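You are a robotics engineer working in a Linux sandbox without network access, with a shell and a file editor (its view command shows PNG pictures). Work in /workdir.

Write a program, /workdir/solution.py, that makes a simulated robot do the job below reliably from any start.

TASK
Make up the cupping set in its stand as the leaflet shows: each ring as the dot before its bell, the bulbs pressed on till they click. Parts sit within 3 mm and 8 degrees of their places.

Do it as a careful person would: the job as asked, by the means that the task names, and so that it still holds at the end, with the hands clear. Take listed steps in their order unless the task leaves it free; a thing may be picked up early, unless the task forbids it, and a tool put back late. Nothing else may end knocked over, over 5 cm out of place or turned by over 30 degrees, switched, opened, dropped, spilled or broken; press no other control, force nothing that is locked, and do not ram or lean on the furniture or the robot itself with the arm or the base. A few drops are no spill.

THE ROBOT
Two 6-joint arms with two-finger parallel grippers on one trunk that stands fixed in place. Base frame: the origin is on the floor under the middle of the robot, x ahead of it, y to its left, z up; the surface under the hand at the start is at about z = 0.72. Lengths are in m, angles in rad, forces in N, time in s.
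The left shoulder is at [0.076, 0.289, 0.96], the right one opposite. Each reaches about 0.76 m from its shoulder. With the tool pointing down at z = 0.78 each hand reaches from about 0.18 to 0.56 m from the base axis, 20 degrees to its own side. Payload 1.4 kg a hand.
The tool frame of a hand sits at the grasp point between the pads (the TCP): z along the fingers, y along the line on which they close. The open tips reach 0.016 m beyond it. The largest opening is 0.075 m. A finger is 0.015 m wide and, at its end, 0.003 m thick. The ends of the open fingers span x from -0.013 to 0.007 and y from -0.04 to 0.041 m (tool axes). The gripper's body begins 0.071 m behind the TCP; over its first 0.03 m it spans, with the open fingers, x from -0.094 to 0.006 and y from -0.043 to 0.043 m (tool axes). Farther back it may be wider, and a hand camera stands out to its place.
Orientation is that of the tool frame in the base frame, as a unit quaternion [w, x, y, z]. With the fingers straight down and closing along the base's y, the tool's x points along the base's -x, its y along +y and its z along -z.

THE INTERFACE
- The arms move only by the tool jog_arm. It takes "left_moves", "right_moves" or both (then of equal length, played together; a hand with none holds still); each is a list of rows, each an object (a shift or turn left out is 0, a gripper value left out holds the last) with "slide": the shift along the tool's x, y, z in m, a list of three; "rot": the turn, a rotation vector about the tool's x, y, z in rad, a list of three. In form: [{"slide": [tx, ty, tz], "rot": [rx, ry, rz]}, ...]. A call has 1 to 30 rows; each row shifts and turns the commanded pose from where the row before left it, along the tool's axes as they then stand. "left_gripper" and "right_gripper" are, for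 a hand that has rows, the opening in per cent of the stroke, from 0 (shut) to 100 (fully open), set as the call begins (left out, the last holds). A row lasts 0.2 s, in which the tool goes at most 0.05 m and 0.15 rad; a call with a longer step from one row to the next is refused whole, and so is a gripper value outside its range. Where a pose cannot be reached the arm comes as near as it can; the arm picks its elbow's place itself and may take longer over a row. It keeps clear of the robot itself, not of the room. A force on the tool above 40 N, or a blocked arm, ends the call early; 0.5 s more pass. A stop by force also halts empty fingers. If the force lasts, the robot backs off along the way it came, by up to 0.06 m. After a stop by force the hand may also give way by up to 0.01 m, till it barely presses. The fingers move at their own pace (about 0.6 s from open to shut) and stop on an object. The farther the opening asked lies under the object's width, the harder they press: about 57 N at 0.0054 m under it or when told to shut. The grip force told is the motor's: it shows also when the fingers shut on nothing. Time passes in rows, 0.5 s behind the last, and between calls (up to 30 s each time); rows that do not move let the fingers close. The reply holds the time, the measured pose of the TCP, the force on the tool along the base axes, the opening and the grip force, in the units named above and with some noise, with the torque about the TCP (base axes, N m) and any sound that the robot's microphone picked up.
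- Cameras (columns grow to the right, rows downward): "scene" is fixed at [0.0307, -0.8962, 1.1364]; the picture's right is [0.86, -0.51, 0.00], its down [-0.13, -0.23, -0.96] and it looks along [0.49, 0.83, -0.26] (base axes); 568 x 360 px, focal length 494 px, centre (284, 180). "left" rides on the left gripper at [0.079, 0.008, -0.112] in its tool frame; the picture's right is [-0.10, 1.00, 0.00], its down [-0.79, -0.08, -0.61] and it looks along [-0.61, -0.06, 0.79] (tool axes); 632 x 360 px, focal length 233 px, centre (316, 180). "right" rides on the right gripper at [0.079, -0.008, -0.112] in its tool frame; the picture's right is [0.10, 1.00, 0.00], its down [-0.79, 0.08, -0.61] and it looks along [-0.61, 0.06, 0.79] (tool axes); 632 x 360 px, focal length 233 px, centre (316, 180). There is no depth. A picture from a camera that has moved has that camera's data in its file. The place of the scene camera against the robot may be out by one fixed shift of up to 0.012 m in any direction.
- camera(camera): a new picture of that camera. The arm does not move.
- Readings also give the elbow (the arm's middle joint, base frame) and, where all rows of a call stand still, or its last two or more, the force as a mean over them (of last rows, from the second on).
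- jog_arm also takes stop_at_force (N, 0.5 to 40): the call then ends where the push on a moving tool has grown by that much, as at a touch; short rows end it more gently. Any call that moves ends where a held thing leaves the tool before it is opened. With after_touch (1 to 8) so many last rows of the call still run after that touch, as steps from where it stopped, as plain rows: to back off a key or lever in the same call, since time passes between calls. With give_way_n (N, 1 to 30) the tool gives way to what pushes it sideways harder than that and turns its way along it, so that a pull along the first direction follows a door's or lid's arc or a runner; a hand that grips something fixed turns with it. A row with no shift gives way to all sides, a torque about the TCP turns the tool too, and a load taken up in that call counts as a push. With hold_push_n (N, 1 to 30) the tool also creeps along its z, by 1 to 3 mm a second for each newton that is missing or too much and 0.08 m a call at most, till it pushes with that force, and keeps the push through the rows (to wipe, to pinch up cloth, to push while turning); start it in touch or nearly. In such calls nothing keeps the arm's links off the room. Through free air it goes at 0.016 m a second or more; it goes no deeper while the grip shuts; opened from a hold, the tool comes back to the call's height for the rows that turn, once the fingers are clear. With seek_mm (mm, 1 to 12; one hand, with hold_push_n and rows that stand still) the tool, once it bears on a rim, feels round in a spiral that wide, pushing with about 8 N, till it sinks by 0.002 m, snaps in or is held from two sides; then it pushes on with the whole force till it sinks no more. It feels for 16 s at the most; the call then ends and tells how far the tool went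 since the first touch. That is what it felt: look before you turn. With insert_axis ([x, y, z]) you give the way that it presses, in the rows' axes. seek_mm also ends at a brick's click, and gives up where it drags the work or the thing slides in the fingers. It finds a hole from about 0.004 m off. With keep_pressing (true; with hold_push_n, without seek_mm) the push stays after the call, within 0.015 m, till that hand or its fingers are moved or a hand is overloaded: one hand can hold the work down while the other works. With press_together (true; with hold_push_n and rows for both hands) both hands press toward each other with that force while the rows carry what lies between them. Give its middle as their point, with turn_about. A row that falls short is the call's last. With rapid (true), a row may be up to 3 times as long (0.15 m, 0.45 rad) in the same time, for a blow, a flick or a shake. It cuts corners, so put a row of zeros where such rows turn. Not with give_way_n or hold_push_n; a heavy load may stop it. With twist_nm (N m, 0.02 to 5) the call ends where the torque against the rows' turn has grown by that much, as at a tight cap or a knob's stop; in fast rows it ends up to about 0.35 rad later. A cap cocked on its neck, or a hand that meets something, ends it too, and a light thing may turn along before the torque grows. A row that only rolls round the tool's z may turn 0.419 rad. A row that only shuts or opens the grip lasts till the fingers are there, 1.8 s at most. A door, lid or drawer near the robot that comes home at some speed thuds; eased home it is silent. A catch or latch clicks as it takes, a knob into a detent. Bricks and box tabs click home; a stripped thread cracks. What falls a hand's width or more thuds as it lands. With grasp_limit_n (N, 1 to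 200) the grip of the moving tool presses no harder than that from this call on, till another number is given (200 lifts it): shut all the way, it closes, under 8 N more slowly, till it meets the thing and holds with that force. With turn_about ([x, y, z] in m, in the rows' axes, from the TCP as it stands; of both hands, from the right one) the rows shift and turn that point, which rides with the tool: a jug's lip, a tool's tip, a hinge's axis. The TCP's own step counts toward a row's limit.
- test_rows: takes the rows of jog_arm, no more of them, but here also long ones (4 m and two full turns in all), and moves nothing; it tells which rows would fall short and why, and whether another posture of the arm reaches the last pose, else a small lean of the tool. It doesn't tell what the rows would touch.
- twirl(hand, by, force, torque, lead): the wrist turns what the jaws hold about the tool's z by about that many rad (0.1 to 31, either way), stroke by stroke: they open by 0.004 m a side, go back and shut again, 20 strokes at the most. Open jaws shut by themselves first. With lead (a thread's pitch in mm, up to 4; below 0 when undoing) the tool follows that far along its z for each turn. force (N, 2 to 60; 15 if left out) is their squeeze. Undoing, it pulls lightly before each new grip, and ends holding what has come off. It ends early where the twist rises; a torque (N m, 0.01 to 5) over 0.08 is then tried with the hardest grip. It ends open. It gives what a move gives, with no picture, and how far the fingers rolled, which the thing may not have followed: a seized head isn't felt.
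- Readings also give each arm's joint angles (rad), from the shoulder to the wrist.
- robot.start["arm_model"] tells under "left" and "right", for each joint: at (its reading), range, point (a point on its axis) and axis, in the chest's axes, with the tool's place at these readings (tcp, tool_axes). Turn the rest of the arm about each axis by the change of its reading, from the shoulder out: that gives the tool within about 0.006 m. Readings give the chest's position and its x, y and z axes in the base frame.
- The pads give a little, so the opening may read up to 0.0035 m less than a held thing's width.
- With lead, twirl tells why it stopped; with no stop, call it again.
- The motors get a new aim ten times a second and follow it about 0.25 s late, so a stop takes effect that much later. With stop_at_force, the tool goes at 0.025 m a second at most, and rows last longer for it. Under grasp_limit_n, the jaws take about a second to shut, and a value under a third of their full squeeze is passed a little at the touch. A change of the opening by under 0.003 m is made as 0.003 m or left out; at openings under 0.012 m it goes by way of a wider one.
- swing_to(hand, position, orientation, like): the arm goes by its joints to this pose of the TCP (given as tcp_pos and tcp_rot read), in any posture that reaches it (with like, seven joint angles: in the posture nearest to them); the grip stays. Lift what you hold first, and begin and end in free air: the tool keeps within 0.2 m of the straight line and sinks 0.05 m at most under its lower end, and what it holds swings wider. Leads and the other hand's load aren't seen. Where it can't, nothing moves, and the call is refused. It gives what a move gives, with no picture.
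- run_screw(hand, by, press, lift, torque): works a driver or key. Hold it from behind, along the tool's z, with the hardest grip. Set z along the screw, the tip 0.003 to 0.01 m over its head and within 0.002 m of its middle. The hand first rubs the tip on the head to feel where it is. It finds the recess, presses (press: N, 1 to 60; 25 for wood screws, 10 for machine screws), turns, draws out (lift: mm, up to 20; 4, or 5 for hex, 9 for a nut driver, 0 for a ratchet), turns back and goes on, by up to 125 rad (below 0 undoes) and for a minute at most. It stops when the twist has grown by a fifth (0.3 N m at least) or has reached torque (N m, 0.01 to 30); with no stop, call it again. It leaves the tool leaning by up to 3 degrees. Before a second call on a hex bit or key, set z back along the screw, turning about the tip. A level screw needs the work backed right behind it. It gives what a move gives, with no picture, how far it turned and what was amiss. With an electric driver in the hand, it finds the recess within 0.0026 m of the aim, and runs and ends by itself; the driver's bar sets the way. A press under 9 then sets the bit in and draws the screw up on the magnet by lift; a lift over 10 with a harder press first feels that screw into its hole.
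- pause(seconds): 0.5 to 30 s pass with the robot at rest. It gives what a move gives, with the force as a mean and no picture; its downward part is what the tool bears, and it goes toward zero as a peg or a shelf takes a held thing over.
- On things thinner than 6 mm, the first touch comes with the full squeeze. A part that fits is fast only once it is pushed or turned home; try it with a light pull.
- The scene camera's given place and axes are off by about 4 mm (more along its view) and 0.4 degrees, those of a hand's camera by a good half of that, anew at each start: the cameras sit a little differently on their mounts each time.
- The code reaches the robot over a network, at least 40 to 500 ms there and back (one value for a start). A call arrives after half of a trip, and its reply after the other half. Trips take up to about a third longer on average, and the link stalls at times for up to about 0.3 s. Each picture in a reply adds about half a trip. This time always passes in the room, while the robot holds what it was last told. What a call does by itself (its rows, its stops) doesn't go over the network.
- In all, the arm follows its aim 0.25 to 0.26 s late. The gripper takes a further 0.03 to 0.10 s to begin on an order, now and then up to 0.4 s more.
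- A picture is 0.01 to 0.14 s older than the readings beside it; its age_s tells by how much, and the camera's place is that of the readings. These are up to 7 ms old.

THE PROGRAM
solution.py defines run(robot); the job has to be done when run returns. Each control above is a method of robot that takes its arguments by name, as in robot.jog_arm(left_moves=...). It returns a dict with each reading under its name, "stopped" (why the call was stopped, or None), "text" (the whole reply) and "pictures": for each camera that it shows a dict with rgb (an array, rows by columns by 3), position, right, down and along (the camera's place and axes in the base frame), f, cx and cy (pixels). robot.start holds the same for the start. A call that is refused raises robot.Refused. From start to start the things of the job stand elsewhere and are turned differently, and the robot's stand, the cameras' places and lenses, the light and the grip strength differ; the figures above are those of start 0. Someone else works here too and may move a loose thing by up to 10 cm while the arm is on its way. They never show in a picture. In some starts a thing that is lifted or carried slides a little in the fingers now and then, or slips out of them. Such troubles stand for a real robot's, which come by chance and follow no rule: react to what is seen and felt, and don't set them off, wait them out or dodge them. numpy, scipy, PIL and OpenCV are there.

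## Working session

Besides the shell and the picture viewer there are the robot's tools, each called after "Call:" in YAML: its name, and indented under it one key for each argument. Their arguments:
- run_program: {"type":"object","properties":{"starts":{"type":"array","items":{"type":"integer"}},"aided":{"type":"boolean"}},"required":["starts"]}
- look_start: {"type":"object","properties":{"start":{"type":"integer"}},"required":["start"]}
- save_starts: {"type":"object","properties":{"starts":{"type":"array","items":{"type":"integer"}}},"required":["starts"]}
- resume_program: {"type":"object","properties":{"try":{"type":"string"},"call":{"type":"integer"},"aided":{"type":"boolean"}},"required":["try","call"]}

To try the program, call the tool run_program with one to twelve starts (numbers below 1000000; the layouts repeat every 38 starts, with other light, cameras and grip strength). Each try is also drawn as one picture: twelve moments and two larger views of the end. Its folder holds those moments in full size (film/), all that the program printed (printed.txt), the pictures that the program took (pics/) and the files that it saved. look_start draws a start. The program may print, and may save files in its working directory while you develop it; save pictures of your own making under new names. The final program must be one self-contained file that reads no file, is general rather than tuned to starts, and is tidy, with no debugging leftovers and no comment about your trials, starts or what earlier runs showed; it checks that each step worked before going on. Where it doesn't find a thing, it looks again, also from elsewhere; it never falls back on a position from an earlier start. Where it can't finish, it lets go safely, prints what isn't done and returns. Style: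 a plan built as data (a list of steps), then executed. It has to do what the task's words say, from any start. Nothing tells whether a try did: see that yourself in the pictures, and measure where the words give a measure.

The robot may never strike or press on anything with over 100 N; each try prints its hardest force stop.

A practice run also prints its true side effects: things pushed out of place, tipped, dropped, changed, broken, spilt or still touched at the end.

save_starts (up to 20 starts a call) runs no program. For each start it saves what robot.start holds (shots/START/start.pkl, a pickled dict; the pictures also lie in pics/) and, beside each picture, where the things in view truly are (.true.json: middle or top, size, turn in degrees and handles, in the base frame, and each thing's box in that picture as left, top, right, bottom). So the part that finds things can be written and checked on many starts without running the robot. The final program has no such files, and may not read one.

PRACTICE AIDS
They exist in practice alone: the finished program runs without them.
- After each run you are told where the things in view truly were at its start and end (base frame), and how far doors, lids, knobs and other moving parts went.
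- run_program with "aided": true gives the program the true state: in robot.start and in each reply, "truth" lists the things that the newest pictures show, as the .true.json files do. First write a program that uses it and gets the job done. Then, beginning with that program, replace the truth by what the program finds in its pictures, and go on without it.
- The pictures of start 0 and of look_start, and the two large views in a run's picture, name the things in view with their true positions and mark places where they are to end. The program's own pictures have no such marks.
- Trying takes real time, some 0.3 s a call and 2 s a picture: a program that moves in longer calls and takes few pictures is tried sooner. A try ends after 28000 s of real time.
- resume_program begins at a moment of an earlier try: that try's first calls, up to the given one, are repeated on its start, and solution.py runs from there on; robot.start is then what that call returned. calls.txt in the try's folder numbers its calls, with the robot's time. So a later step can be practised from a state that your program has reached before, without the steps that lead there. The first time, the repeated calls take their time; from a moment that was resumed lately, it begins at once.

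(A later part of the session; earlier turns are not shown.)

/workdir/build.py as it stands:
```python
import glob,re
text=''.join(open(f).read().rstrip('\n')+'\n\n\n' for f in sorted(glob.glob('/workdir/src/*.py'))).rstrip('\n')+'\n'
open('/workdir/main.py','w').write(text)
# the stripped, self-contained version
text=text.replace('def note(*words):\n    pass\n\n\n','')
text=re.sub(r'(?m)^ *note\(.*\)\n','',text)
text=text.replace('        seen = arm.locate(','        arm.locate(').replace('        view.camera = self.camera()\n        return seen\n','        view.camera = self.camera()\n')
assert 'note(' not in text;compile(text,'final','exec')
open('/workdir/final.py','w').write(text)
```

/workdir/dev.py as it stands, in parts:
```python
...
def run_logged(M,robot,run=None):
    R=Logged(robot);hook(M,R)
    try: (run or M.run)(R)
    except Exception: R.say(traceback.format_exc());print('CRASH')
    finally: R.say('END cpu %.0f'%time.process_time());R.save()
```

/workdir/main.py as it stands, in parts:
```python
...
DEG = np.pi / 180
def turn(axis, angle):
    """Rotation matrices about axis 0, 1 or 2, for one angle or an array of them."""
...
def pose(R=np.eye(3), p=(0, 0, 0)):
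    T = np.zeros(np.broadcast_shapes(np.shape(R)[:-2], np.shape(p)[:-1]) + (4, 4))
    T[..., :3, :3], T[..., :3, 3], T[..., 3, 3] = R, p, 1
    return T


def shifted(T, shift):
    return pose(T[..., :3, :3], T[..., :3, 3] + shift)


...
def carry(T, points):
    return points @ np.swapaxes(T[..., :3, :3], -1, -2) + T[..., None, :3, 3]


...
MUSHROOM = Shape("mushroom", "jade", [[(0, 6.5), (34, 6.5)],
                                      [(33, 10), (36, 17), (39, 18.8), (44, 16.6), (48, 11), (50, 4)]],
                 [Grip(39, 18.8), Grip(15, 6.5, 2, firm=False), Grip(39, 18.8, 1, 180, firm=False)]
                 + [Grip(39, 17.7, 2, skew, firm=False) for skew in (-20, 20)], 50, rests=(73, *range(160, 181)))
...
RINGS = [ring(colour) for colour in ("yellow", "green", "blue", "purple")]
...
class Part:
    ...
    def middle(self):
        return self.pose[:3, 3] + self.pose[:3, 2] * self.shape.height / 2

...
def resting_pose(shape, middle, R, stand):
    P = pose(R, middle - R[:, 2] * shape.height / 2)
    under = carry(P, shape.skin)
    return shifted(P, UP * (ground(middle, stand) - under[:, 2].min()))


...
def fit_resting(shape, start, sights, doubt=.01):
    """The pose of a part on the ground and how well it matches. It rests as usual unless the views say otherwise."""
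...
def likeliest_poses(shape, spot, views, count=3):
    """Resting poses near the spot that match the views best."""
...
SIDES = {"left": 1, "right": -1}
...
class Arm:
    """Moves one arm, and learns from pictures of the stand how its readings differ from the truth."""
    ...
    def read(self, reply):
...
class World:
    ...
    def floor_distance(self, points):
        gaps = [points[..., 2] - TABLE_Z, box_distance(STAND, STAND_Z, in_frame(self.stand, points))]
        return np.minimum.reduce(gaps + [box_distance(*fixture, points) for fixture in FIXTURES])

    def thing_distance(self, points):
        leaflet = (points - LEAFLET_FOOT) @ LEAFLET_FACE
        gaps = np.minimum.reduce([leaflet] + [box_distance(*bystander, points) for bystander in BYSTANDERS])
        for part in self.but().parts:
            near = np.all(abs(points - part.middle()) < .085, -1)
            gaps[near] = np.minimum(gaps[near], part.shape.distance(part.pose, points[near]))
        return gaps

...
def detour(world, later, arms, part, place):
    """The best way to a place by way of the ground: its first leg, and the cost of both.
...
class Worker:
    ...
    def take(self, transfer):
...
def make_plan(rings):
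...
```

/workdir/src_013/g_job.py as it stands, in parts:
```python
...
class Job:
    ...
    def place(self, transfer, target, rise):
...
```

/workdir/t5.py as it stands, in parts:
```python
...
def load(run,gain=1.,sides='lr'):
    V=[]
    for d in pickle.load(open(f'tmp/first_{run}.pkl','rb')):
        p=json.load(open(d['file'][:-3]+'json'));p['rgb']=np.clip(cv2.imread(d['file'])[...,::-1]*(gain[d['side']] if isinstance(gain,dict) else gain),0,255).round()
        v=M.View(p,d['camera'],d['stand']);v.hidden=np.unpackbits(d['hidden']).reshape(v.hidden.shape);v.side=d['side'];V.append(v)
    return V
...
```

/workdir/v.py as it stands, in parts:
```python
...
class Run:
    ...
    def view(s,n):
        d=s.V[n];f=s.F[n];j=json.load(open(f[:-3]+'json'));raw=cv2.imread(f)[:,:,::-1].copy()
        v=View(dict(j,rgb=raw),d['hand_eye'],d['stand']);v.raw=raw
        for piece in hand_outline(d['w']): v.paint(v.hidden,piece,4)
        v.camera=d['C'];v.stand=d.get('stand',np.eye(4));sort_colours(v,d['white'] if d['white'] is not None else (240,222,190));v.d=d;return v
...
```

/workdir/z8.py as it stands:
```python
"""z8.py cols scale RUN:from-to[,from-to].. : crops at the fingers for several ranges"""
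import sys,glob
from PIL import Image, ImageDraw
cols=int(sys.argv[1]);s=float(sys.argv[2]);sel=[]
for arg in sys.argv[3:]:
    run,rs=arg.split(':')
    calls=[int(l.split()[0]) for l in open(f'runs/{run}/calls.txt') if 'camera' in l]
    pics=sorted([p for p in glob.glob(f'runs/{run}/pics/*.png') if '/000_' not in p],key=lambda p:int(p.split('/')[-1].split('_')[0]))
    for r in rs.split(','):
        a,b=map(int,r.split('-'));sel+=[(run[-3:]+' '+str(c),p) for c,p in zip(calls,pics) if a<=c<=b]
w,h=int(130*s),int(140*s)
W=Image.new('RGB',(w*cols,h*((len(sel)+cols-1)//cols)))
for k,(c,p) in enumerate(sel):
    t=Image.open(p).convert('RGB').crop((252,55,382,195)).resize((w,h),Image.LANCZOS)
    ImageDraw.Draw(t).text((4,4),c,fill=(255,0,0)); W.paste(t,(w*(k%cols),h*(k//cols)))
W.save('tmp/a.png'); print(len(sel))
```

```bash
cd /workdir && cat > z15.py <<'EOF'
from sim import *
import sys,main
start=pickle.load(open('shots/0/start.pkl','rb'))
class R: pass
R.start=start
def one(seed):
    rng=np.random.default_rng(seed);sh=MUSHROOM
    S=np.array([rng.choice([.51,.56]),rng.choice([-.11,-.06,-.01,.04,.09]),0]);arms=[Arm(R,h) for h in SIDES]
    for a in arms: a.base=shifted(a.home,-S)
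    plan=make_plan(RINGS)
    w=World([Part(s.shape,s.place.pose,s.place) for s in plan if s.stage<2])
    while True:
        p=np.array([rng.uniform(.085,.15) if seed%2 else rng.uniform(-.27,.08),rng.uniform(-.23,.23),0]);P=resting_pose(sh,p,turn(2,rng.uniform(0,6.3))@turn(1,rng.uniform(163,180)*DEG),np.eye(4));pts=carry(P,sh.skin)
        if w.floor_distance(pts).min()>-.001 and w.thing_distance(pts).min()>0: break
    part=Part(sh,P);w.parts.append(part);t=time.process_time()
    first,cost=detour(w,w,arms,part,plan[1].place)
    s='%s %s cost %.1f cpu %.0f'%(S[:2],(p[:2]*1000).round(),cost,time.process_time()-t)
    if first: s+=' first %.1f grip %.0f leans %.0f %.0f to tilt %.0f'%(first.cost,first.hold.grip[2]*1000,np.arccos(-first.take[2,2])/DEG,np.arccos(-first.leave[2,2])/DEG,np.arccos(first.place.pose[2,2])/DEG)
    return s
if __name__=='__main__':
    from multiprocessing import Pool
    print(*Pool(2).map(one,range(16)),sep='\n')
EOF
python z15.py; cat > z16.py <<'EOF'
from v import *
import re
out=[]
for d in sorted(glob.glob('runs/03[029]_*')+glob.glob('runs/040_*')):
    R=Run(d[5:]);txt=open(d+'/out.txt').read().split('\n')
    for k,l in enumerate(txt):
        if '===== mushroom' in l:
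            m=next((x for x in txt[k+1:k+4] if 'refit mushroom' in x),None)
            if not m or int(m.split()[0]) not in R.F: continue
            n=int(m.split()[0]);v=R.view(n);P=[p for name,p,_ in R.V[n]['parts'] if name=='mushroom'][0]
            s=[(v,v.hidden)];mid=Part(MUSHROOM,P).middle()
            own=fit_resting(MUSHROOM,P,s,.004)[1]
            other=[fit_resting(MUSHROOM,st,s) for st in likeliest_poses(MUSHROOM,mid,[v],30) if st[2,2]<-.99]
            out.append((round(other[0][1]-own,2),round(own,2),d[5:],n,m.split('true')[1][:5]))
print(len(out),*sorted(out)[-4:],sep='\n')
EOF
python z16.py
```

```text
[0.56 0.04] [-176. -211.] cost 7.4 cpu 6 first 4.1 grip 39 leans 52 40 to tilt 90
[ 0.51 -0.01] [ 147. -164.] cost 8.9 cpu 4 first 5.4 grip 39 leans 37 55 to tilt 90
[ 0.56 -0.06] [-166.  145.] cost 7.5 cpu 7 first 5.0 grip 39 leans 54 40 to tilt 90
[ 0.56 -0.11] [100. 139.] cost 6.7 cpu 2 first 4.7 grip 39 leans 43 36 to tilt 90
[0.56 0.09] [-91. 219.] cost 7.5 cpu 6 first 3.9 grip 39 leans 54 40 to tilt 90
[0.56 0.09] [138.   7.] cost 15.8 cpu 1 first 11.1 grip 39 leans 46 41 to tilt 90
[ 0.51 -0.01] [-150.  -60.] cost 5.7 cpu 7 first 3.7 grip 39 leans 55 36 to tilt 90
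[0.56 0.04] [143. 127.] cost 8.0 cpu 3 first 4.7 grip 39 leans 52 30 to tilt 90
[ 0.56 -0.06] [-133.  -29.] cost 5.3 cpu 10 first 2.8 grip 39 leans 45 30 to tilt 90
[0.51 0.09] [104.  47.] cost inf cpu 0
[0.56 0.09] [-197.  151.] cost 6.7 cpu 8 first 3.3 grip 39 leans 32 50 to tilt 90
[ 0.51 -0.11] [117.  47.] cost inf cpu 0
[ 0.56 -0.06] [-189.   78.] cost 6.5 cpu 7 first 3.6 grip 39 leans 52 40 to tilt 90
[0.56 0.09] [141. 143.] cost 7.7 cpu 4 first 4.4 grip 15 leans 62 15 to tilt 90
[0.51 0.09] [-144.   93.] cost 6.3 cpu 7 first 3.6 grip 39 leans 54 36 to tilt 90
[0.56 0.04] [138. -72.] cost inf cpu 0
27
(np.float64(-0.23), np.float64(0.66), '040_start145', 144, ' t0 6')
(np.float64(-0.2), np.float64(0.65), '040_start107', 138, ' t0 6')
(np.float64(-0.1), np.float64(0.57), '039_start113', 133, ' t0 5')
(np.float64(-0.0), np.float64(0.02), '032_start44', 92, ' t0 0')
```

```bash
cd /workdir && cat > e45.py <<'EOF'
import sys,os; sys.path.insert(0,'/workdir')
import main,dev
def run(robot):
    plan=main.make_plan
    main.make_plan=lambda rings:[s for s in plan(rings) if s.stage<3]
    dev.run_logged(main,robot)
EOF
cp e45.py solution.py
```

```text
(no output)
```

Call:
resume_program:
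  try: "041_start161"
  call: 101
  aided: true

```text
start 161: the program ran to its end; ended at 918 s after 221 calls; force stops 0; side effects: none; picture: runs/042_start161/film.png
truly, at the start (base frame, m): tiny cupping bell middle [0.494, 0.076, 0.759], turned 163.0 degrees; size ring middle [0.361, 0.026, 0.733], turned -67.0 degrees; small cupping bell middle [0.547, 0.09, 0.759], turned -90.0 degrees; size ring middle [0.323, -0.196, 0.725], turned 176.0 degrees; medium cupping bell middle [0.636, -0.045, 0.759], turned 28.0 degrees; size ring middle [0.302, -0.077, 0.725], turned 110.0 degrees; large cupping bell middle [0.51, -0.343, 0.759], turned 24.0 degrees; size ring middle [0.281, -0.144, 0.725], turned -54.0 degrees; glide oil bottle middle [0.627, -0.17, 0.771], turned 39.0 degrees; jade mushroom middle [0.631, 0.039, 0.753], turned -25.0 degrees; suction bulb middle [0.422, -0.043, 0.744], turned -18.0 degrees; suction bulb middle [0.392, 0.196, 0.736], turned 38.0 degrees; suction bulb middle [0.402, -0.255, 0.751], turned -90.0 degrees; suction bulb middle [0.402, -0.325, 0.751], turned -90.0 degrees; purple face towel middle [0.45, 0.326, 0.743], its own corners [[0.378, 0.404, 0.728], [0.372, 0.247, 0.739], [0.514, 0.255, 0.753], [0.466, 0.382, 0.763]], 29% lying open; white towel dish middle [0.45, 0.325, 0.74], turned -90.0 degrees
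truly, at the end (base frame, m): tiny cupping bell middle [0.494, 0.076, 0.759], turned 163.0 degrees; size ring middle [0.361, 0.026, 0.733], turned -67.0 degrees; small cupping bell middle [0.547, 0.09, 0.759], turned -90.0 degrees; size ring middle [0.323, -0.196, 0.725], turned 176.0 degrees; medium cupping bell middle [0.27, 0.01, 0.751], turned 81.0 degrees; size ring middle [0.302, -0.077, 0.725], turned 110.0 degrees; large cupping bell middle [0.51, -0.343, 0.759], turned 24.0 degrees; size ring middle [0.281, -0.144, 0.725], turned -54.0 degrees; glide oil bottle middle [0.549, -0.041, 0.779], turned 59.0 degrees; jade mushroom middle [0.552, -0.171, 0.761], turned 63.0 degrees; suction bulb middle [0.419, -0.044, 0.744], turned -20.0 degrees; suction bulb middle [0.393, 0.195, 0.736], turned 38.0 degrees; suction bulb middle [0.402, -0.255, 0.751], turned -90.0 degrees; suction bulb middle [0.402, -0.325, 0.751], turned -90.0 degrees; yellow toner plug middle [0.392, -0.434, 0.726], turned 90.0 degrees; purple toner plug middle [0.392, -0.477, 0.726], turned 90.0 degrees
setback: the oil bottle can't be found
```

```bash
cd /workdir && cp final_041.py solution.py; grep -E "mushroom|=====|SETBACK|shut|bears|call |END|Error" runs/042_start161/out.txt | cut -c1-120 | head -50
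```

```text
30 357s   stock mushroom at [116.1 142.8  33.3] t176 err [-1.9 -0.2  0.3] true t180 0.50
55 451s   stock mushroom at [116.6 142.   33. ] t179 err [-1.4 -1.   0. ] true t180 0.66
82 559s   stock mushroom at [116.5 141.9  33.1] t178 err [-1.5 -1.1  0.1] true t180 0.64
82 559s ===== mushroom left grip 39 55/-20 41/44 to [-187.5  241.7] cost 6.4 cpu 89
85 602s refit mushroom at [117.9 142.7  33.2] t177 err [-0.1 -0.3  0.2] true t180 69/100 0.71 1.0 
88 608s refit mushroom at [116.7 141.2  33.1] t178 err [-1.3 -1.8  0.1] true t180 47/100 0.57 1.0 
91 612s refit mushroom at [116.9 140.   33.3] t176 err [-1.1 -3.   0.3] true t180 46/100 0.55 1.0 
94 618s shut 0.0366 0.0376 54.1 [-31.9  -1.  -10.5] [47.  -0.2 32.8]
95 618s held mushroom at [117.6 140.7  33.3] t176 err [-1.4 -2.3  0.3] true t180 0/0 0.47 0.8 hand [-11.4   0.    3.8] [
97 620s held mushroom at [114.  141.6  59.6] t175 err [-0.  -2.4 -0.4] true t179 0/0 0.57 0.8 hand [-11.4   0.    3.8] [
100 632s held mushroom at [-204.7  220.8   48.7] t90 err [-1.7 -0.2 -1.3] true t94 0/0 0.66 0.8 hand [-11.4   0.    3.8]
103 636s held mushroom at [-200.1  220.3   28.7] t90 err [-2.1  0.3 -1.3] true t94 0/0 0.66 0.8 hand [-11.4   0.    3.8]
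109 644s   bears [0.4 0.9 1.1]
114 653s SETBACK the oil bottle can't be found
144 746s   stock mushroom at [-187.   226.7   14.2] t73 err [-3.   0.7  0.2] true t73 0.81
144 746s ===== oil bottle right grip 48 25/-31 25/-31 to [44. 70.] cost 0.6 cpu 111
155 784s shut 0.0309 0.032 31.6 [19.1 -0.2 46.7] [-24.   -0.1 -52. ]
175 816s   bears [-1.  -0.6 -1.3]
180 826s ===== mushroom right grip 39 38/19 35/-31 to [ 44. -60.] cost 1.4 cpu 114
182 831s refit mushroom at [-187.2  226.5   13.9] t73 err [-3.2  0.5 -0.1] true t73 76/100 0.76 1.0 
185 840s refit mushroom at [-187.6  226.1   13.9] t73 err [-3.6  0.1 -0.1] true t73 79/100 0.74 1.0 
188 843s refit mushroom at [-187.8  225.9   13.8] t73 err [-3.8 -0.1 -0.2] true t73 79/100 0.64 1.0 
190 848s shut 0.036 0.0376 54.5 [-23.4  -0.2  35.5] [ 32.9   0.  -46.9]
191 848s held mushroom at [-187.6  225.9   14.2] t73 err [-3.6 -0.1  0.2] true t73 0/0 0.48 0.5 hand [-9. -0. 15.] [ 32.
193 851s held mushroom at [-190.5  222.1   41.7] t72 err [-3.5 -0.9  0.7] true t73 0/0 0.61 0.5 hand [-9. -0. 15.] [ 32.
196 861s held mushroom at [ 40.5 -61.4  84.4] t1 err [-3.5 -0.4  2.4] true t1 0/0 0.63 0.5 hand [-9. -0. 15.] [ 32.9   0
199 866s held mushroom at [ 37.9 -65.4  59.8] t7 err [-3.1 -0.4  2.8] true t7 0/0 0.63 0.5 hand [-9. -0. 15.] [ 32.9   0
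210 884s   bears [-0.4  0.1 -1.7]
215 893s placed mushroom at [ 41.5 -60.8  40.9] t1 err [-3.5 -0.8 -0.1] true t0 69/69 0.74 1.0 
220 911s placed mushroom at [ 40.4 -60.3  41.7] t1 err [-4.6 -0.3  0.7] true t0 68/68 0.66 0.8 
221 918s END cpu 116
```

```bash
cd /workdir; python z8.py 10 1.0 041_start154:112-181; sed -n '168,183p' runs/041_start154/calls.txt | paste - - - -
```

```text
24
168 317.5 s jog_arm	169 319.1 s jog_arm	170 321.1 s jog_arm	171 321.2 s camera
172 323.4 s jog_arm	173 324.3 s jog_arm	174 325.1 s jog_arm	175 326.0 s jog_arm
176 327.4 s jog_arm	177 329.2 s jog_arm	178 329.3 s camera	179 332.6 s jog_arm
180 332.7 s camera	181 334.4 s jog_arm	182 336.2 s jog_arm	183 336.3 s camera
```

View /workdir/tmp/a.png

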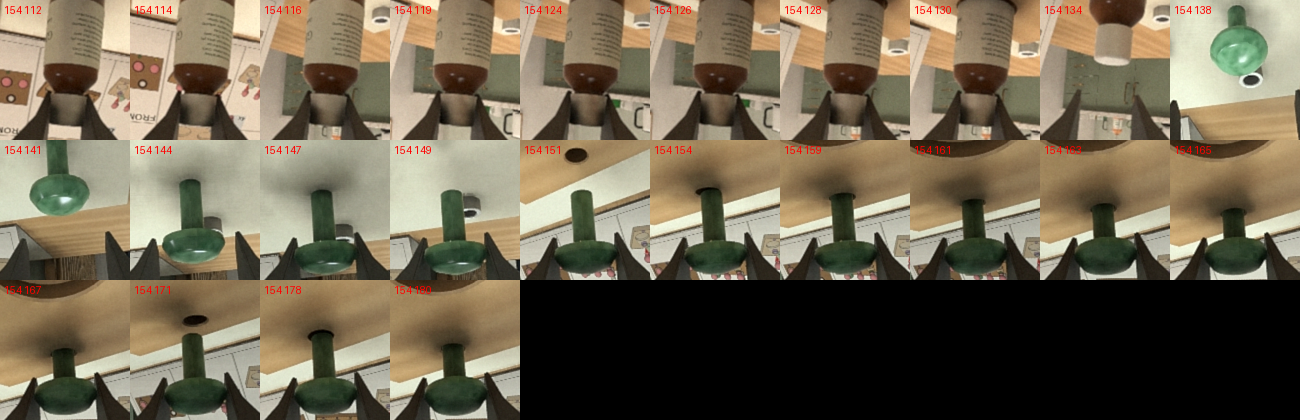

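```bash
cd /workdir && python build.py && python lint.py; cp final.py solution.py; cp final.py final_043.py; cp -r src src_043; python -c "import solution; print('imports')"; awk 'length>120' solution.py | wc -l; diff final_041.py final_043.py | grep -c '^>'
```

```text
unused def run
imports
0
7
```

Call:
run_program:
  starts: [166,167,168,169,170,171,172,173,174,175,176,177]

```text
start 166: the program ran to its end; ended at 1256 s after 672 calls; force stops 0; side effects: none; picture: runs/043_start166/film.png
truly, at the start (base frame, m): tiny cupping bell middle [0.544, 0.167, 0.759], turned -128.0 degrees; size ring middle [0.406, 0.268, 0.725], turned -90.0 degrees; small cupping bell middle [0.699, -0.115, 0.759], turned -116.0 degrees; size ring middle [0.404, -0.211, 0.73], turned 25.0 degrees; medium cupping bell middle [0.605, -0.21, 0.759], turned -90.0 degrees; size ring middle [0.327, -0.104, 0.725], turned 34.0 degrees; large cupping bell middle [0.528, -0.21, 0.759], turned -90.0 degrees; size ring middle [0.406, 0.009, 0.731], turned 96.0 degrees; glide oil bottle middle [0.679, -0.004, 0.771], turned -98.0 degrees; jade mushroom middle [0.684, 0.149, 0.753], turned -161.0 degrees; suction bulb middle [0.365, 0.186, 0.736], turned 65.0 degrees; suction bulb middle [0.349, 0.055, 0.736], turned 118.0 degrees; suction bulb middle [0.452, -0.155, 0.751], turned -90.0 degrees; suction bulb middle [0.47, -0.249, 0.743], turned -80.0 degrees; orange toner plug middle [0.442, -0.462, 0.726], turned 90.0 degrees; blue toner plug middle [0.442, -0.504, 0.726], turned 90.0 degrees
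truly, at the end (base frame, m): tiny cupping bell middle [0.536, 0.099, 0.775], turned -136.0 degrees; size ring middle [0.536, 0.099, 0.788], turned 7.0 degrees; small cupping bell middle [0.537, 0.037, 0.775], turned -135.0 degrees; size ring middle [0.537, 0.037, 0.788], turned -152.0 degrees; medium cupping bell middle [0.536, -0.03, 0.775], turned -59.0 degrees; size ring middle [0.536, -0.029, 0.789], turned -93.0 degrees; large cupping bell middle [0.534, -0.105, 0.775], turned -75.0 degrees; size ring middle [0.534, -0.105, 0.789], turned -121.0 degrees; glide oil bottle middle [0.603, 0.061, 0.779], turned -90.0 degrees; jade mushroom middle [0.603, -0.069, 0.761], turned -168.0 degrees; suction bulb middle [0.537, 0.037, 0.818], turned 129.0 degrees; suction bulb middle [0.536, -0.03, 0.818], turned 145.0 degrees; suction bulb middle [0.534, -0.105, 0.818], turned -92.0 degrees; suction bulb middle [0.536, 0.099, 0.818], turned -133.0 degrees; red toner plug middle [0.442, -0.419, 0.726], turned 90.0 degrees; purple toner plug middle [0.442, -0.377, 0.726], turned 90.0 degrees

start 167: the program ran to its end; ended at 1369 s after 728 calls; force stops 0; side effects: none; picture: runs/043_start167/film.png
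truly, at the start (base frame, m): tiny cupping bell middle [0.463, 0.264, 0.759], turned -163.0 degrees; size ring middle [0.298, 0.276, 0.725], turned 20.0 degrees; small cupping bell middle [0.596, 0.307, 0.759], turned 17.0 degrees; size ring middle [0.398, -0.179, 0.725], turned 164.0 degrees; medium cupping bell middle [0.555, -0.11, 0.759], turned -90.0 degrees; size ring middle [0.395, 0.077, 0.735], turned 32.0 degrees; large cupping bell middle [0.478, -0.11, 0.759], turned -90.0 degrees; size ring middle [0.286, 0.002, 0.725], turned 83.0 degrees; glide oil bottle middle [0.655, 0.063, 0.771], turned -121.0 degrees; jade mushroom middle [0.638, -0.004, 0.753], turned 85.0 degrees; suction bulb middle [0.355, 0.377, 0.736], turned 138.0 degrees; suction bulb middle [0.32, 0.142, 0.736], turned 8.0 degrees; suction bulb middle [0.402, -0.055, 0.751], turned -90.0 degrees; suction bulb middle [0.402, -0.125, 0.751], turned -90.0 degrees; yellow toner plug middle [0.392, -0.234, 0.726], turned 90.0 degrees; purple toner plug middle [0.392, -0.277, 0.726], turned 90.0 degrees
truly, at the end (base frame, m): tiny cupping bell middle [0.481, 0.199, 0.775], turned 166.0 degrees; size ring middle [0.481, 0.199, 0.788], turned 53.0 degrees; small cupping bell middle [0.482, 0.137, 0.775], turned -90.0 degrees; size ring middle [0.482, 0.137, 0.788], turned -138.0 degrees; medium cupping bell middle [0.483, 0.07, 0.775], turned -74.0 degrees; size ring middle [0.483, 0.07, 0.789], turned 16.0 degrees; large cupping bell middle [0.485, -0.006, 0.775], turned -80.0 degrees; size ring middle [0.485, -0.006, 0.789], turned 167.0 degrees; glide oil bottle middle [0.549, 0.161, 0.779], turned -113.0 degrees; jade mushroom middle [0.55, 0.032, 0.761], turned 86.0 degrees;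 suction bulb middle [0.485, -0.006, 0.818], turned 146.0 degrees; suction bulb middle [0.481, 0.199, 0.818], turned 97.0 degrees; suction bulb middle [0.482, 0.137, 0.818], turned -67.0 degrees; suction bulb middle [0.483, 0.07, 0.818], turned -66.0 degrees; blue toner plug middle [0.392, -0.404, 0.726], turned 90.0 degrees; green toner plug middle [0.392, -0.447, 0.726], turned 90.0 degrees
setback: the small bell has been moved

start 168: the program ran to its end; ended at 1583 s after 917 calls; force stops 0; side effects: none; picture: runs/043_start168/film.png
truly, at the start (base frame, m): tiny cupping bell middle [0.487, 0.214, 0.733], turned -9.0 degrees; size ring middle [0.377, 0.179, 0.725], turned -2.0 degrees; small cupping bell middle [0.703, -0.025, 0.759], turned 108.0 degrees; size ring middle [0.329, -0.183, 0.725], turned 169.0 degrees; medium cupping bell middle [0.699, -0.257, 0.759], turned -1.0 degrees; size ring middle [0.413, -0.328, 0.733], turned -9.0 degrees; large cupping bell middle [0.528, -0.31, 0.759], turned -90.0 degrees; size ring middle [0.368, -0.101, 0.725], turned -41.0 degrees; glide oil bottle middle [0.705, -0.319, 0.771], turned 128.0 degrees; jade mushroom middle [0.645, 0.092, 0.753], turned 42.0 degrees; suction bulb middle [0.504, 0.089, 0.744], turned -179.0 degrees; suction bulb middle [0.442, 0.002, 0.744], turned 164.0 degrees; suction bulb middle [0.452, -0.255, 0.751], turned -90.0 degrees; suction bulb middle [0.485, -0.389, 0.739], turned -101.0 degrees; yellow toner plug middle [0.442, -0.434, 0.726], turned 89.0 degrees; cupping stand middle [0.56, -0.11, 0.74], turned -90.0 degrees
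truly, at the end (base frame, m): tiny cupping bell middle [0.536, -0.003, 0.775], turned 131.0 degrees; size ring middle [0.536, -0.003, 0.788], turned -34.0 degrees; small cupping bell middle [0.538, -0.063, 0.775], turned 105.0 degrees; size ring middle [0.537, -0.063, 0.788], turned 60.0 degrees; medium cupping bell middle [0.536, -0.13, 0.775], turned 15.0 degrees; size ring middle [0.535, -0.13, 0.789], turned -92.0 degrees; large cupping bell middle [0.535, -0.206, 0.775], turned -104.0 degrees; size ring middle [0.535, -0.206, 0.789], turned -134.0 degrees; glide oil bottle middle [0.603, -0.04, 0.779], turned 150.0 degrees; jade mushroom middle [0.603, -0.17, 0.761], turned -17.0 degrees; suction bulb middle [0.536, -0.003, 0.818], turned 123.0 degrees; suction bulb middle [0.536, -0.13, 0.818], turned -159.0 degrees; suction bulb middle [0.535, -0.206, 0.818], turned -91.0 degrees; suction bulb middle [0.538, -0.063, 0.818], turned -74.0 degrees; yellow toner plug middle [0.442, -0.434, 0.726], turned 89.0 degrees; purple toner plug middle [0.442, -0.477, 0.726], turned 90.0 degrees

start 169: the program ran to its end; ended at 1122 s after 670 calls; force stops 0; side effects: none; picture: runs/043_start169/film.png
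truly, at the start (base frame, m): tiny cupping bell middle [0.493, 0.219, 0.759], turned 47.0 degrees; size ring middle [0.319, 0.149, 0.725], turned -135.0 degrees; small cupping bell middle [0.623, 0.135, 0.759], turned -80.0 degrees; size ring middle [0.311, -0.127, 0.725], turned -51.0 degrees; medium cupping bell middle [0.635, -0.019, 0.759], turned -17.0 degrees; size ring middle [0.286, -0.048, 0.725], turned -177.0 degrees; large cupping bell middle [0.513, -0.218, 0.759], turned 3.0 degrees; size ring middle [0.261, -0.152, 0.725], turned 64.0 degrees; glide oil bottle middle [0.578, -0.216, 0.771], turned 160.0 degrees; jade mushroom middle [0.625, 0.074, 0.753], turned -168.0 degrees; suction bulb middle [0.308, 0.271, 0.736], turned -99.0 degrees; suction bulb middle [0.299, 0.049, 0.736], turned -120.0 degrees; suction bulb middle [0.402, -0.155, 0.751], turned -90.0 degrees; suction bulb middle [0.39, -0.317, 0.739], turned -13.0 degrees; yellow toner plug middle [0.392, -0.335, 0.726], turned 90.0 degrees; cupping stand middle [0.51, -0.01, 0.74], turned -90.0 degrees
truly, at the end (base frame, m): tiny cupping bell middle [0.487, 0.098, 0.775], turned 22.0 degrees; size ring middle [0.487, 0.099, 0.788], turned -60.0 degrees; small cupping bell middle [0.487, 0.037, 0.775], turned -76.0 degrees; size ring middle [0.488, 0.038, 0.788], turned -8.0 degrees; medium cupping bell middle [0.487, -0.031, 0.775], turned -1.0 degrees; size ring middle [0.486, -0.031, 0.789], turned 48.0 degrees; large cupping bell middle [0.487, -0.106, 0.775], turned 17.0 degrees; size ring middle [0.487, -0.106, 0.789], turned -33.0 degrees; glide oil bottle middle [0.553, 0.059, 0.779], turned -170.0 degrees; jade mushroom middle [0.553, -0.07, 0.761], turned -137.0 degrees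; suction bulb middle [0.487, 0.037, 0.818], turned 159.0 degrees; suction bulb middle [0.487, -0.031, 0.818], turned 165.0 degrees; suction bulb middle [0.487, -0.106, 0.818], turned -104.0 degrees; suction bulb middle [0.487, 0.098, 0.818], turned -53.0 degrees; red toner plug middle [0.392, -0.419, 0.726], turned 90.0 degrees; purple toner plug middle [0.392, -0.377, 0.726], turned 90.0 degrees

start 170: the program ran to its end; ended at 1379 s after 804 calls; force stops 0; side effects: none; picture: runs/043_start170/film.png
truly, at the start (base frame, m): tiny cupping bell middle [0.461, -0.033, 0.76], turned 83.0 degrees; size ring middle [0.416, 0.019, 0.733], turned 139.0 degrees; small cupping bell middle [0.677, 0.1, 0.759], turned -42.0 degrees; size ring middle [0.352, -0.169, 0.725], turned -89.0 degrees; medium cupping bell middle [0.605, -0.26, 0.759], turned -90.0 degrees; size ring middle [0.378, -0.101, 0.725], turned -172.0 degrees; large cupping bell middle [0.528, -0.26, 0.759], turned -90.0 degrees; size ring middle [0.321, -0.233, 0.725], turned 16.0 degrees; glide oil bottle middle [0.663, -0.267, 0.771], turned 83.0 degrees; jade mushroom middle [0.669, -0.061, 0.753], turned 60.0 degrees; suction bulb middle [0.353, -0.024, 0.736], turned -67.0 degrees; suction bulb middle [0.35, 0.132, 0.736], turned -42.0 degrees; suction bulb middle [0.452, -0.205, 0.751], turned -90.0 degrees; suction bulb middle [0.452, -0.275, 0.751], turned -90.0 degrees; yellow toner plug middle [0.442, -0.384, 0.726], turned 90.0 degrees; purple toner plug middle [0.442, -0.427, 0.726], turned 90.0 degrees
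truly, at the end (base frame, m): tiny cupping bell middle [0.536, 0.049, 0.775], turned 104.0 degrees; size ring middle [0.536, 0.048, 0.788], turned 149.0 degrees; small cupping bell middle [0.536, -0.014, 0.775], turned 34.0 degrees; size ring middle [0.536, -0.014, 0.788], turned 157.0 degrees; medium cupping bell middle [0.536, -0.082, 0.775], turned -64.0 degrees; size ring middle [0.536, -0.082, 0.789], turned 69.0 degrees; large cupping bell middle [0.536, -0.157, 0.775], turned -75.0 degrees; size ring middle [0.536, -0.157, 0.789], turned -79.0 degrees; glide oil bottle middle [0.603, 0.01, 0.779], turned 105.0 degrees; jade mushroom middle [0.603, -0.121, 0.761], turned 54.0 degrees; suction bulb middle [0.536, -0.014, 0.818], turned -135.0 degrees; suction bulb middle [0.536, 0.049, 0.818], turned 77.0 degrees; suction bulb middle [0.536, -0.082, 0.818], turned -78.0 degrees; suction bulb middle [0.536, -0.157, 0.818], turned -92.0 degrees; purple toner plug middle [0.442, -0.427, 0.726], turned 90.0 degrees; yellow toner plug middle [0.442, -0.384, 0.726], turned 90.0 degrees
setback: stopped in row 7 (right hand): the held thing left the tool; the commanded pose is now the measured one

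start 171: the program ran to its end; ended at 1299 s after 808 calls; force stops 0; side effects: none; picture: runs/043_start171/film.png
truly, at the start (base frame, m): tiny cupping bell middle [0.512, 0.18, 0.759], turned 68.0 degrees; size ring middle [0.362, 0.136, 0.725], turned -158.0 degrees; small cupping bell middle [0.702, 0.028, 0.759], turned -36.0 degrees; size ring middle [0.397, -0.032, 0.729], turned 28.0 degrees; medium cupping bell middle [0.682, -0.05, 0.759], turned 14.0 degrees; size ring middle [0.417, -0.338, 0.725], turned -107.0 degrees; large cupping bell middle [0.528, -0.26, 0.759], turned -90.0 degrees; size ring middle [0.318, -0.061, 0.725], turned 50.0 degrees; glide oil bottle middle [0.682, -0.137, 0.771], turned -73.0 degrees; jade mushroom middle [0.702, 0.089, 0.753], turned -176.0 degrees; suction bulb middle [0.478, 0.239, 0.736], turned -20.0 degrees; suction bulb middle [0.454, 0.039, 0.744], turned 123.0 degrees; suction bulb middle [0.452, -0.205, 0.751], turned -90.0 degrees; suction bulb middle [0.499, -0.332, 0.736], turned 18.0 degrees; cupping stand middle [0.56, -0.06, 0.74], turned -90.0 degrees; parts board middle [0.565, -0.06, 0.73], turned -90.0 degrees
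truly, at the end (base frame, m): tiny cupping bell middle [0.537, 0.047, 0.775], turned 51.0 degrees; size ring middle [0.537, 0.047, 0.788], turned -38.0 degrees; small cupping bell middle [0.537, -0.015, 0.775], turned -72.0 degrees; size ring middle [0.536, -0.015, 0.788], turned 175.0 degrees; medium cupping bell middle [0.537, -0.081, 0.775], turned 15.0 degrees; size ring middle [0.537, -0.081, 0.789], turned 171.0 degrees; large cupping bell middle [0.536, -0.156, 0.775], turned -82.0 degrees; size ring middle [0.536, -0.156, 0.789], turned -67.0 degrees; glide oil bottle middle [0.603, 0.01, 0.779], turned -58.0 degrees; jade mushroom middle [0.603, -0.12, 0.761], turned -168.0 degrees; suction bulb middle [0.537, 0.047, 0.818], turned 113.0 degrees; suction bulb middle [0.537, -0.015, 0.818], turned 174.0 degrees; suction bulb middle [0.536, -0.156, 0.818], turned -67.0 degrees; suction bulb middle [0.537, -0.081, 0.818], turned 144.0 degrees; yellow toner plug middle [0.442, -0.384, 0.726], turned 90.0 degrees; purple toner plug middle [0.442, -0.427, 0.726], turned 90.0 degrees
setback: the small bell has been moved

start 172: the program ran to its end; ended at 1408 s after 788 calls; force stops 0; side effects: none; picture: runs/043_start172/film.png
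truly, at the start (base frame, m): tiny cupping bell middle [0.53, 0.211, 0.759], turned 109.0 degrees; size ring middle [0.347, 0.263, 0.725], turned 158.0 degrees; small cupping bell middle [0.597, 0.24, 0.759], turned -90.0 degrees; size ring middle [0.356, -0.077, 0.725], turned 129.0 degrees; medium cupping bell middle [0.688, 0.076, 0.759], turned 148.0 degrees; size ring middle [0.404, -0.122, 0.73], turned -70.0 degrees; large cupping bell middle [0.535, -0.193, 0.759], turned 178.0 degrees; size ring middle [0.383, -0.248, 0.725], turned -77.0 degrees; glide oil bottle middle [0.699, -0.11, 0.771], turned 171.0 degrees; jade mushroom middle [0.69, 0.174, 0.753], turned -57.0 degrees; suction bulb middle [0.475, 0.182, 0.747], turned -10.0 degrees; suction bulb middle [0.424, 0.116, 0.744], turned -52.0 degrees; suction bulb middle [0.452, -0.105, 0.751], turned -90.0 degrees; suction bulb middle [0.454, -0.262, 0.736], turned -173.0 degrees; blue toner plug middle [0.442, -0.454, 0.726], turned 90.0 degrees; green toner plug middle [0.442, -0.497, 0.726], turned 90.0 degrees
truly, at the end (base frame, m): tiny cupping bell middle [0.537, 0.15, 0.775], turned 93.0 degrees; size ring middle [0.537, 0.15, 0.788], turned 64.0 degrees; small cupping bell middle [0.538, 0.09, 0.775], turned -75.0 degrees; size ring middle [0.538, 0.09, 0.788], turned 112.0 degrees; medium cupping bell middle [0.536, 0.023, 0.775], turned 132.0 degrees; size ring middle [0.536, 0.023, 0.789], turned 43.0 degrees; large cupping bell middle [0.537, -0.053, 0.775], turned -168.0 degrees; size ring middle [0.537, -0.053, 0.789], turned 75.0 degrees; glide oil bottle middle [0.603, 0.112, 0.779], turned -168.0 degrees; jade mushroom middle [0.603, -0.018, 0.761], turned -88.0 degrees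; suction bulb middle [0.537, 0.15, 0.818], turned -139.0 degrees; suction bulb middle [0.538, 0.09, 0.818], turned 109.0 degrees; suction bulb middle [0.536, 0.023, 0.818], turned -68.0 degrees; suction bulb middle [0.537, -0.053, 0.818], turned 63.0 degrees; orange toner plug middle [0.442, -0.412, 0.726], turned 90.0 degrees; blue toner plug middle [0.442, -0.454, 0.726], turned 90.0 degrees
setback: the bulb has gone down behind its bell

start 173: the program ran to its end; ended at 1094 s after 707 calls; force stops 0; side effects: none; picture: runs/043_start173/film.png
truly, at the start (base frame, m): tiny cupping bell middle [0.481, 0.118, 0.759], turned 63.0 degrees; size ring middle [0.404, 0.155, 0.733], turned -74.0 degrees; small cupping bell middle [0.649, 0.047, 0.759], turned 142.0 degrees; size ring middle [0.295, -0.341, 0.725], turned -139.0 degrees; medium cupping bell middle [0.634, -0.238, 0.759], turned -2.0 degrees; size ring middle [0.323, -0.136, 0.725], turned 5.0 degrees; large cupping bell middle [0.478, -0.26, 0.759], turned -90.0 degrees; size ring middle [0.273, -0.232, 0.725], turned 6.0 degrees; glide oil bottle middle [0.643, -0.155, 0.771], turned 110.0 degrees; jade mushroom middle [0.626, -0.03, 0.753], turned 169.0 degrees; suction bulb middle [0.304, 0.189, 0.736], turned 158.0 degrees; suction bulb middle [0.385, -0.011, 0.744], turned -180.0 degrees; suction bulb middle [0.408, -0.248, 0.744], turned 139.0 degrees; suction bulb middle [0.441, -0.35, 0.736], turned -168.0 degrees; purple face towel middle [0.45, 0.376, 0.743], its own corners [[0.378, 0.454, 0.728], [0.372, 0.297, 0.739], [0.514, 0.305, 0.753], [0.466, 0.432, 0.763]], 29% lying open; white towel dish middle [0.45, 0.375, 0.74], turned -90.0 degrees
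truly, at the end (base frame, m): tiny cupping bell middle [0.485, 0.048, 0.775], turned 55.0 degrees; size ring middle [0.485, 0.047, 0.788], turned 8.0 degrees; small cupping bell middle [0.485, -0.013, 0.775], turned 148.0 degrees; size ring middle [0.485, -0.013, 0.788], turned -161.0 degrees; medium cupping bell middle [0.485, -0.082, 0.775], turned 28.0 degrees; size ring middle [0.484, -0.082, 0.789], turned -61.0 degrees; large cupping bell middle [0.485, -0.157, 0.775], turned -82.0 degrees; size ring middle [0.485, -0.158, 0.789], turned -48.0 degrees; glide oil bottle middle [0.551, 0.009, 0.779], turned 125.0 degrees; jade mushroom middle [0.552, -0.12, 0.761], turned 147.0 degrees; suction bulb middle [0.485, -0.157, 0.818], turned 160.0 degrees; suction bulb middle [0.485, -0.013, 0.818], turned -169.0 degrees; suction bulb middle [0.485, 0.048, 0.818], turned -118.0 degrees; suction bulb middle [0.485, -0.082, 0.818], turned -125.0 degrees; purple toner plug middle [0.392, -0.427, 0.726], turned 90.0 degrees; yellow toner plug middle [0.392, -0.384, 0.726], turned 90.0 degrees

start 174: the program ran to its end; ended at 1180 s after 632 calls; force stops 0; side effects: none; picture: runs/043_start174/film.png
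truly, at the start (base frame, m): tiny cupping bell middle [0.329, 0.143, 0.751], turned -90.0 degrees; size ring middle [0.433, 0.268, 0.733], turned -166.0 degrees; small cupping bell middle [0.547, 0.29, 0.759], turned -90.0 degrees; size ring middle [0.286, 0.033, 0.725], turned 41.0 degrees; medium cupping bell middle [0.634, 0.22, 0.759], turned -51.0 degrees; size ring middle [0.295, -0.086, 0.725], turned 179.0 degrees; large cupping bell middle [0.481, -0.15, 0.759], turned 125.0 degrees; size ring middle [0.383, 0.024, 0.733], turned 105.0 degrees; glide oil bottle middle [0.617, -0.069, 0.771], turned 142.0 degrees; jade mushroom middle [0.641, 0.138, 0.753], turned -130.0 degrees; suction bulb middle [0.296, 0.277, 0.736], turned 138.0 degrees; suction bulb middle [0.373, 0.324, 0.744], turned 57.0 degrees; suction bulb middle [0.402, -0.055, 0.751], turned -90.0 degrees; suction bulb middle [0.402, -0.125, 0.751], turned -90.0 degrees; cupping stand middle [0.51, 0.09, 0.74], turned -90.0 degrees; parts board middle [0.515, 0.09, 0.73], turned -90.0 degrees
truly, at the end (base frame, m): tiny cupping bell middle [0.483, 0.199, 0.775], turned -81.0 degrees; size ring middle [0.483, 0.198, 0.788], turned -171.0 degrees; small cupping bell middle [0.484, 0.138, 0.775], turned -78.0 degrees; size ring middle [0.483, 0.138, 0.788], turned 54.0 degrees; medium cupping bell middle [0.485, 0.07, 0.775], turned -53.0 degrees; size ring middle [0.484, 0.07, 0.789], turned 137.0 degrees; large cupping bell middle [0.486, -0.007, 0.775], turned 140.0 degrees; size ring middle [0.486, -0.007, 0.789], turned -54.0 degrees; glide oil bottle middle [0.55, 0.161, 0.779], turned 165.0 degrees; jade mushroom middle [0.553, 0.032, 0.761], turned -137.0 degrees; suction bulb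 middle [0.484, 0.138, 0.818], turned -177.0 degrees; suction bulb middle [0.483, 0.199, 0.818], turned 151.0 degrees; suction bulb middle [0.485, 0.07, 0.818], turned -67.0 degrees; suction bulb middle [0.486, -0.007, 0.818], turned -80.0 degrees; blue toner plug middle [0.392, -0.404, 0.726], turned 90.0 degrees; green toner plug middle [0.392, -0.447, 0.726], turned 90.0 degrees

start 175: the program ran to its end; ended at 1332 s after 714 calls; force stops 0; side effects: none; picture: runs/043_start175/film.png
truly, at the start (base frame, m): tiny cupping bell middle [0.52, 0.256, 0.733], turned -5.0 degrees; size ring middle [0.308, 0.158, 0.725], turned -75.0 degrees; small cupping bell middle [0.547, 0.14, 0.759], turned -90.0 degrees; size ring middle [0.356, -0.026, 0.731], turned -77.0 degrees; medium cupping bell middle [0.581, -0.263, 0.759], turned -173.0 degrees; size ring middle [0.314, -0.133, 0.725], turned 173.0 degrees; large cupping bell middle [0.473, -0.29, 0.759], turned -179.0 degrees; size ring middle [0.316, -0.307, 0.725], turned -119.0 degrees; glide oil bottle middle [0.62, -0.095, 0.771], turned 34.0 degrees; jade mushroom middle [0.653, -0.021, 0.753], turned -169.0 degrees; suction bulb middle [0.299, -0.004, 0.736], turned 163.0 degrees; suction bulb middle [0.438, 0.182, 0.744], turned -148.0 degrees; suction bulb middle [0.402, -0.205, 0.751], turned -90.0 degrees; suction bulb middle [0.402, -0.275, 0.751], turned -90.0 degrees; cupping stand middle [0.51, -0.06, 0.74], turned -90.0 degrees; parts board middle [0.515, -0.06, 0.73], turned -90.0 degrees
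truly, at the end (base frame, m): tiny cupping bell middle [0.487, 0.048, 0.775], turned 179.0 degrees; size ring middle [0.486, 0.048, 0.788], turned 29.0 degrees; small cupping bell middle [0.487, -0.013, 0.775], turned -115.0 degrees; size ring middle [0.487, -0.012, 0.788], turned 169.0 degrees; medium cupping bell middle [0.486, -0.081, 0.775], turned -154.0 degrees; size ring middle [0.486, -0.081, 0.789], turned -136.0 degrees; large cupping bell middle [0.485, -0.157, 0.775], turned -166.0 degrees; size ring middle [0.485, -0.157, 0.789], turned -75.0 degrees; glide oil bottle middle [0.554, 0.01, 0.779], turned 48.0 degrees; jade mushroom middle [0.552, -0.121, 0.761], turned -170.0 degrees; suction bulb middle [0.487, 0.048, 0.818], turned -140.0 degrees; suction bulb middle [0.487, -0.013, 0.818], turned -161.0 degrees; suction bulb middle [0.485, -0.157, 0.818], turned -91.0 degrees; suction bulb middle [0.486, -0.081, 0.818], turned -68.0 degrees; yellow toner plug middle [0.392, -0.384, 0.726], turned 90.0 degrees; purple toner plug middle [0.392, -0.427, 0.726], turned 90.0 degrees

start 176: the program ran to its end; ended at 1440 s after 880 calls; force stops 0; side effects: none; picture: runs/043_start176/film.png
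truly, at the start (base frame, m): tiny cupping bell middle [0.515, 0.405, 0.734], turned -16.0 degrees; size ring middle [0.43, 0.199, 0.733], turned -132.0 degrees; small cupping bell middle [0.693, 0.142, 0.759], turned 59.0 degrees; size ring middle [0.412, 0.058, 0.733], turned 87.0 degrees; medium cupping bell middle [0.605, -0.11, 0.759], turned -90.0 degrees; size ring middle [0.329, 0.109, 0.725], turned -8.0 degrees; large cupping bell middle [0.528, -0.11, 0.759], turned -90.0 degrees; size ring middle [0.362, 0.036, 0.725], turned -179.0 degrees; glide oil bottle middle [0.703, -0.128, 0.771], turned 16.0 degrees; jade mushroom middle [0.7, 0.044, 0.753], turned 76.0 degrees; suction bulb middle [0.363, 0.19, 0.736], turned 18.0 degrees; suction bulb middle [0.361, 0.351, 0.736], turned 112.0 degrees; suction bulb middle [0.452, -0.055, 0.751], turned -90.0 degrees; suction bulb middle [0.455, -0.204, 0.736], turned -114.0 degrees; yellow toner plug middle [0.442, -0.234, 0.726], turned 90.0 degrees; purple toner plug middle [0.442, -0.277, 0.726], turned 90.0 degrees
truly, at the end (base frame, m): tiny cupping bell middle [0.537, 0.198, 0.775], turned -176.0 degrees; size ring middle [0.536, 0.198, 0.788], turned 147.0 degrees; small cupping bell middle [0.536, 0.137, 0.775], turned 91.0 degrees; size ring middle [0.536, 0.137, 0.788], turned 64.0 degrees; medium cupping bell middle [0.537, 0.069, 0.775], turned -91.0 degrees; size ring middle [0.537, 0.069, 0.789], turned 105.0 degrees; large cupping bell middle [0.537, -0.006, 0.775], turned -80.0 degrees; size ring middle [0.537, -0.006, 0.789], turned 165.0 degrees; glide oil bottle middle [0.603, 0.16, 0.779], turned 64.0 degrees; jade mushroom middle [0.603, 0.03, 0.761], turned 68.0 degrees; suction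 bulb middle [0.537, 0.198, 0.818], turned 107.0 degrees; suction bulb middle [0.536, 0.137, 0.818], turned 151.0 degrees; suction bulb middle [0.537, 0.069, 0.818], turned -75.0 degrees; suction bulb middle [0.537, -0.006, 0.818], turned -106.0 degrees; blue toner plug middle [0.442, -0.404, 0.726], turned 90.0 degrees; green toner plug middle [0.442, -0.447, 0.726], turned 90.0 degrees
setback: stopped in row 7 (left hand): the held thing left the tool; the commanded pose is now the measured one

start 177: the program ran to its end; ended at 1058 s after 681 calls; force stops 0; side effects: none; picture: runs/043_start177/film.png
truly, at the start (base frame, m): tiny cupping bell middle [0.477, 0.155, 0.759], turned -53.0 degrees; size ring middle [0.382, 0.063, 0.733], turned -22.0 degrees; small cupping bell middle [0.646, -0.065, 0.759], turned -43.0 degrees; size ring middle [0.308, -0.301, 0.725], turned 155.0 degrees; medium cupping bell middle [0.567, -0.246, 0.759], turned 85.0 degrees; size ring middle [0.271, -0.215, 0.725], turned 176.0 degrees; large cupping bell middle [0.478, -0.26, 0.759], turned -90.0 degrees; size ring middle [0.311, -0.107, 0.725], turned -94.0 degrees; glide oil bottle middle [0.64, -0.178, 0.771], turned 94.0 degrees; jade mushroom middle [0.643, 0.084, 0.753], turned 114.0 degrees; suction bulb middle [0.318, 0.014, 0.736], turned -1.0 degrees; suction bulb middle [0.394, 0.247, 0.736], turned 77.0 degrees; suction bulb middle [0.406, -0.162, 0.744], turned -36.0 degrees; suction bulb middle [0.427, -0.336, 0.736], turned -37.0 degrees; yellow toner plug middle [0.392, -0.384, 0.726], turned 90.0 degrees; cupping stand middle [0.51, -0.06, 0.74], turned -90.0 degrees
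truly, at the end (base frame, m): tiny cupping bell middle [0.487, 0.049, 0.775], turned -60.0 degrees; size ring middle [0.487, 0.049, 0.788], turned -89.0 degrees; small cupping bell middle [0.486, -0.012, 0.775], turned -15.0 degrees; size ring middle [0.486, -0.012, 0.788], turned 83.0 degrees; medium cupping bell middle [0.488, -0.08, 0.775], turned 108.0 degrees; size ring middle [0.488, -0.08, 0.789], turned 64.0 degrees; large cupping bell middle [0.486, -0.156, 0.775], turned -77.0 degrees; size ring middle [0.486, -0.155, 0.789], turned -147.0 degrees; glide oil bottle middle [0.554, 0.011, 0.779], turned 115.0 degrees; jade mushroom middle [0.553, -0.119, 0.761], turned 84.0 degrees; suction bulb middle [0.488, -0.08, 0.818], turned -124.0 degrees; suction bulb middle [0.486, -0.012, 0.818], turned 121.0 degrees; suction bulb middle [0.487, 0.049, 0.818], turned 88.0 degrees; suction bulb middle [0.486, -0.156, 0.818], turned -70.0 degrees; purple toner plug middle [0.392, -0.427, 0.726], turned 90.0 degrees; yellow toner plug middle [0.392, -0.384, 0.726], turned 90.0 degrees
```

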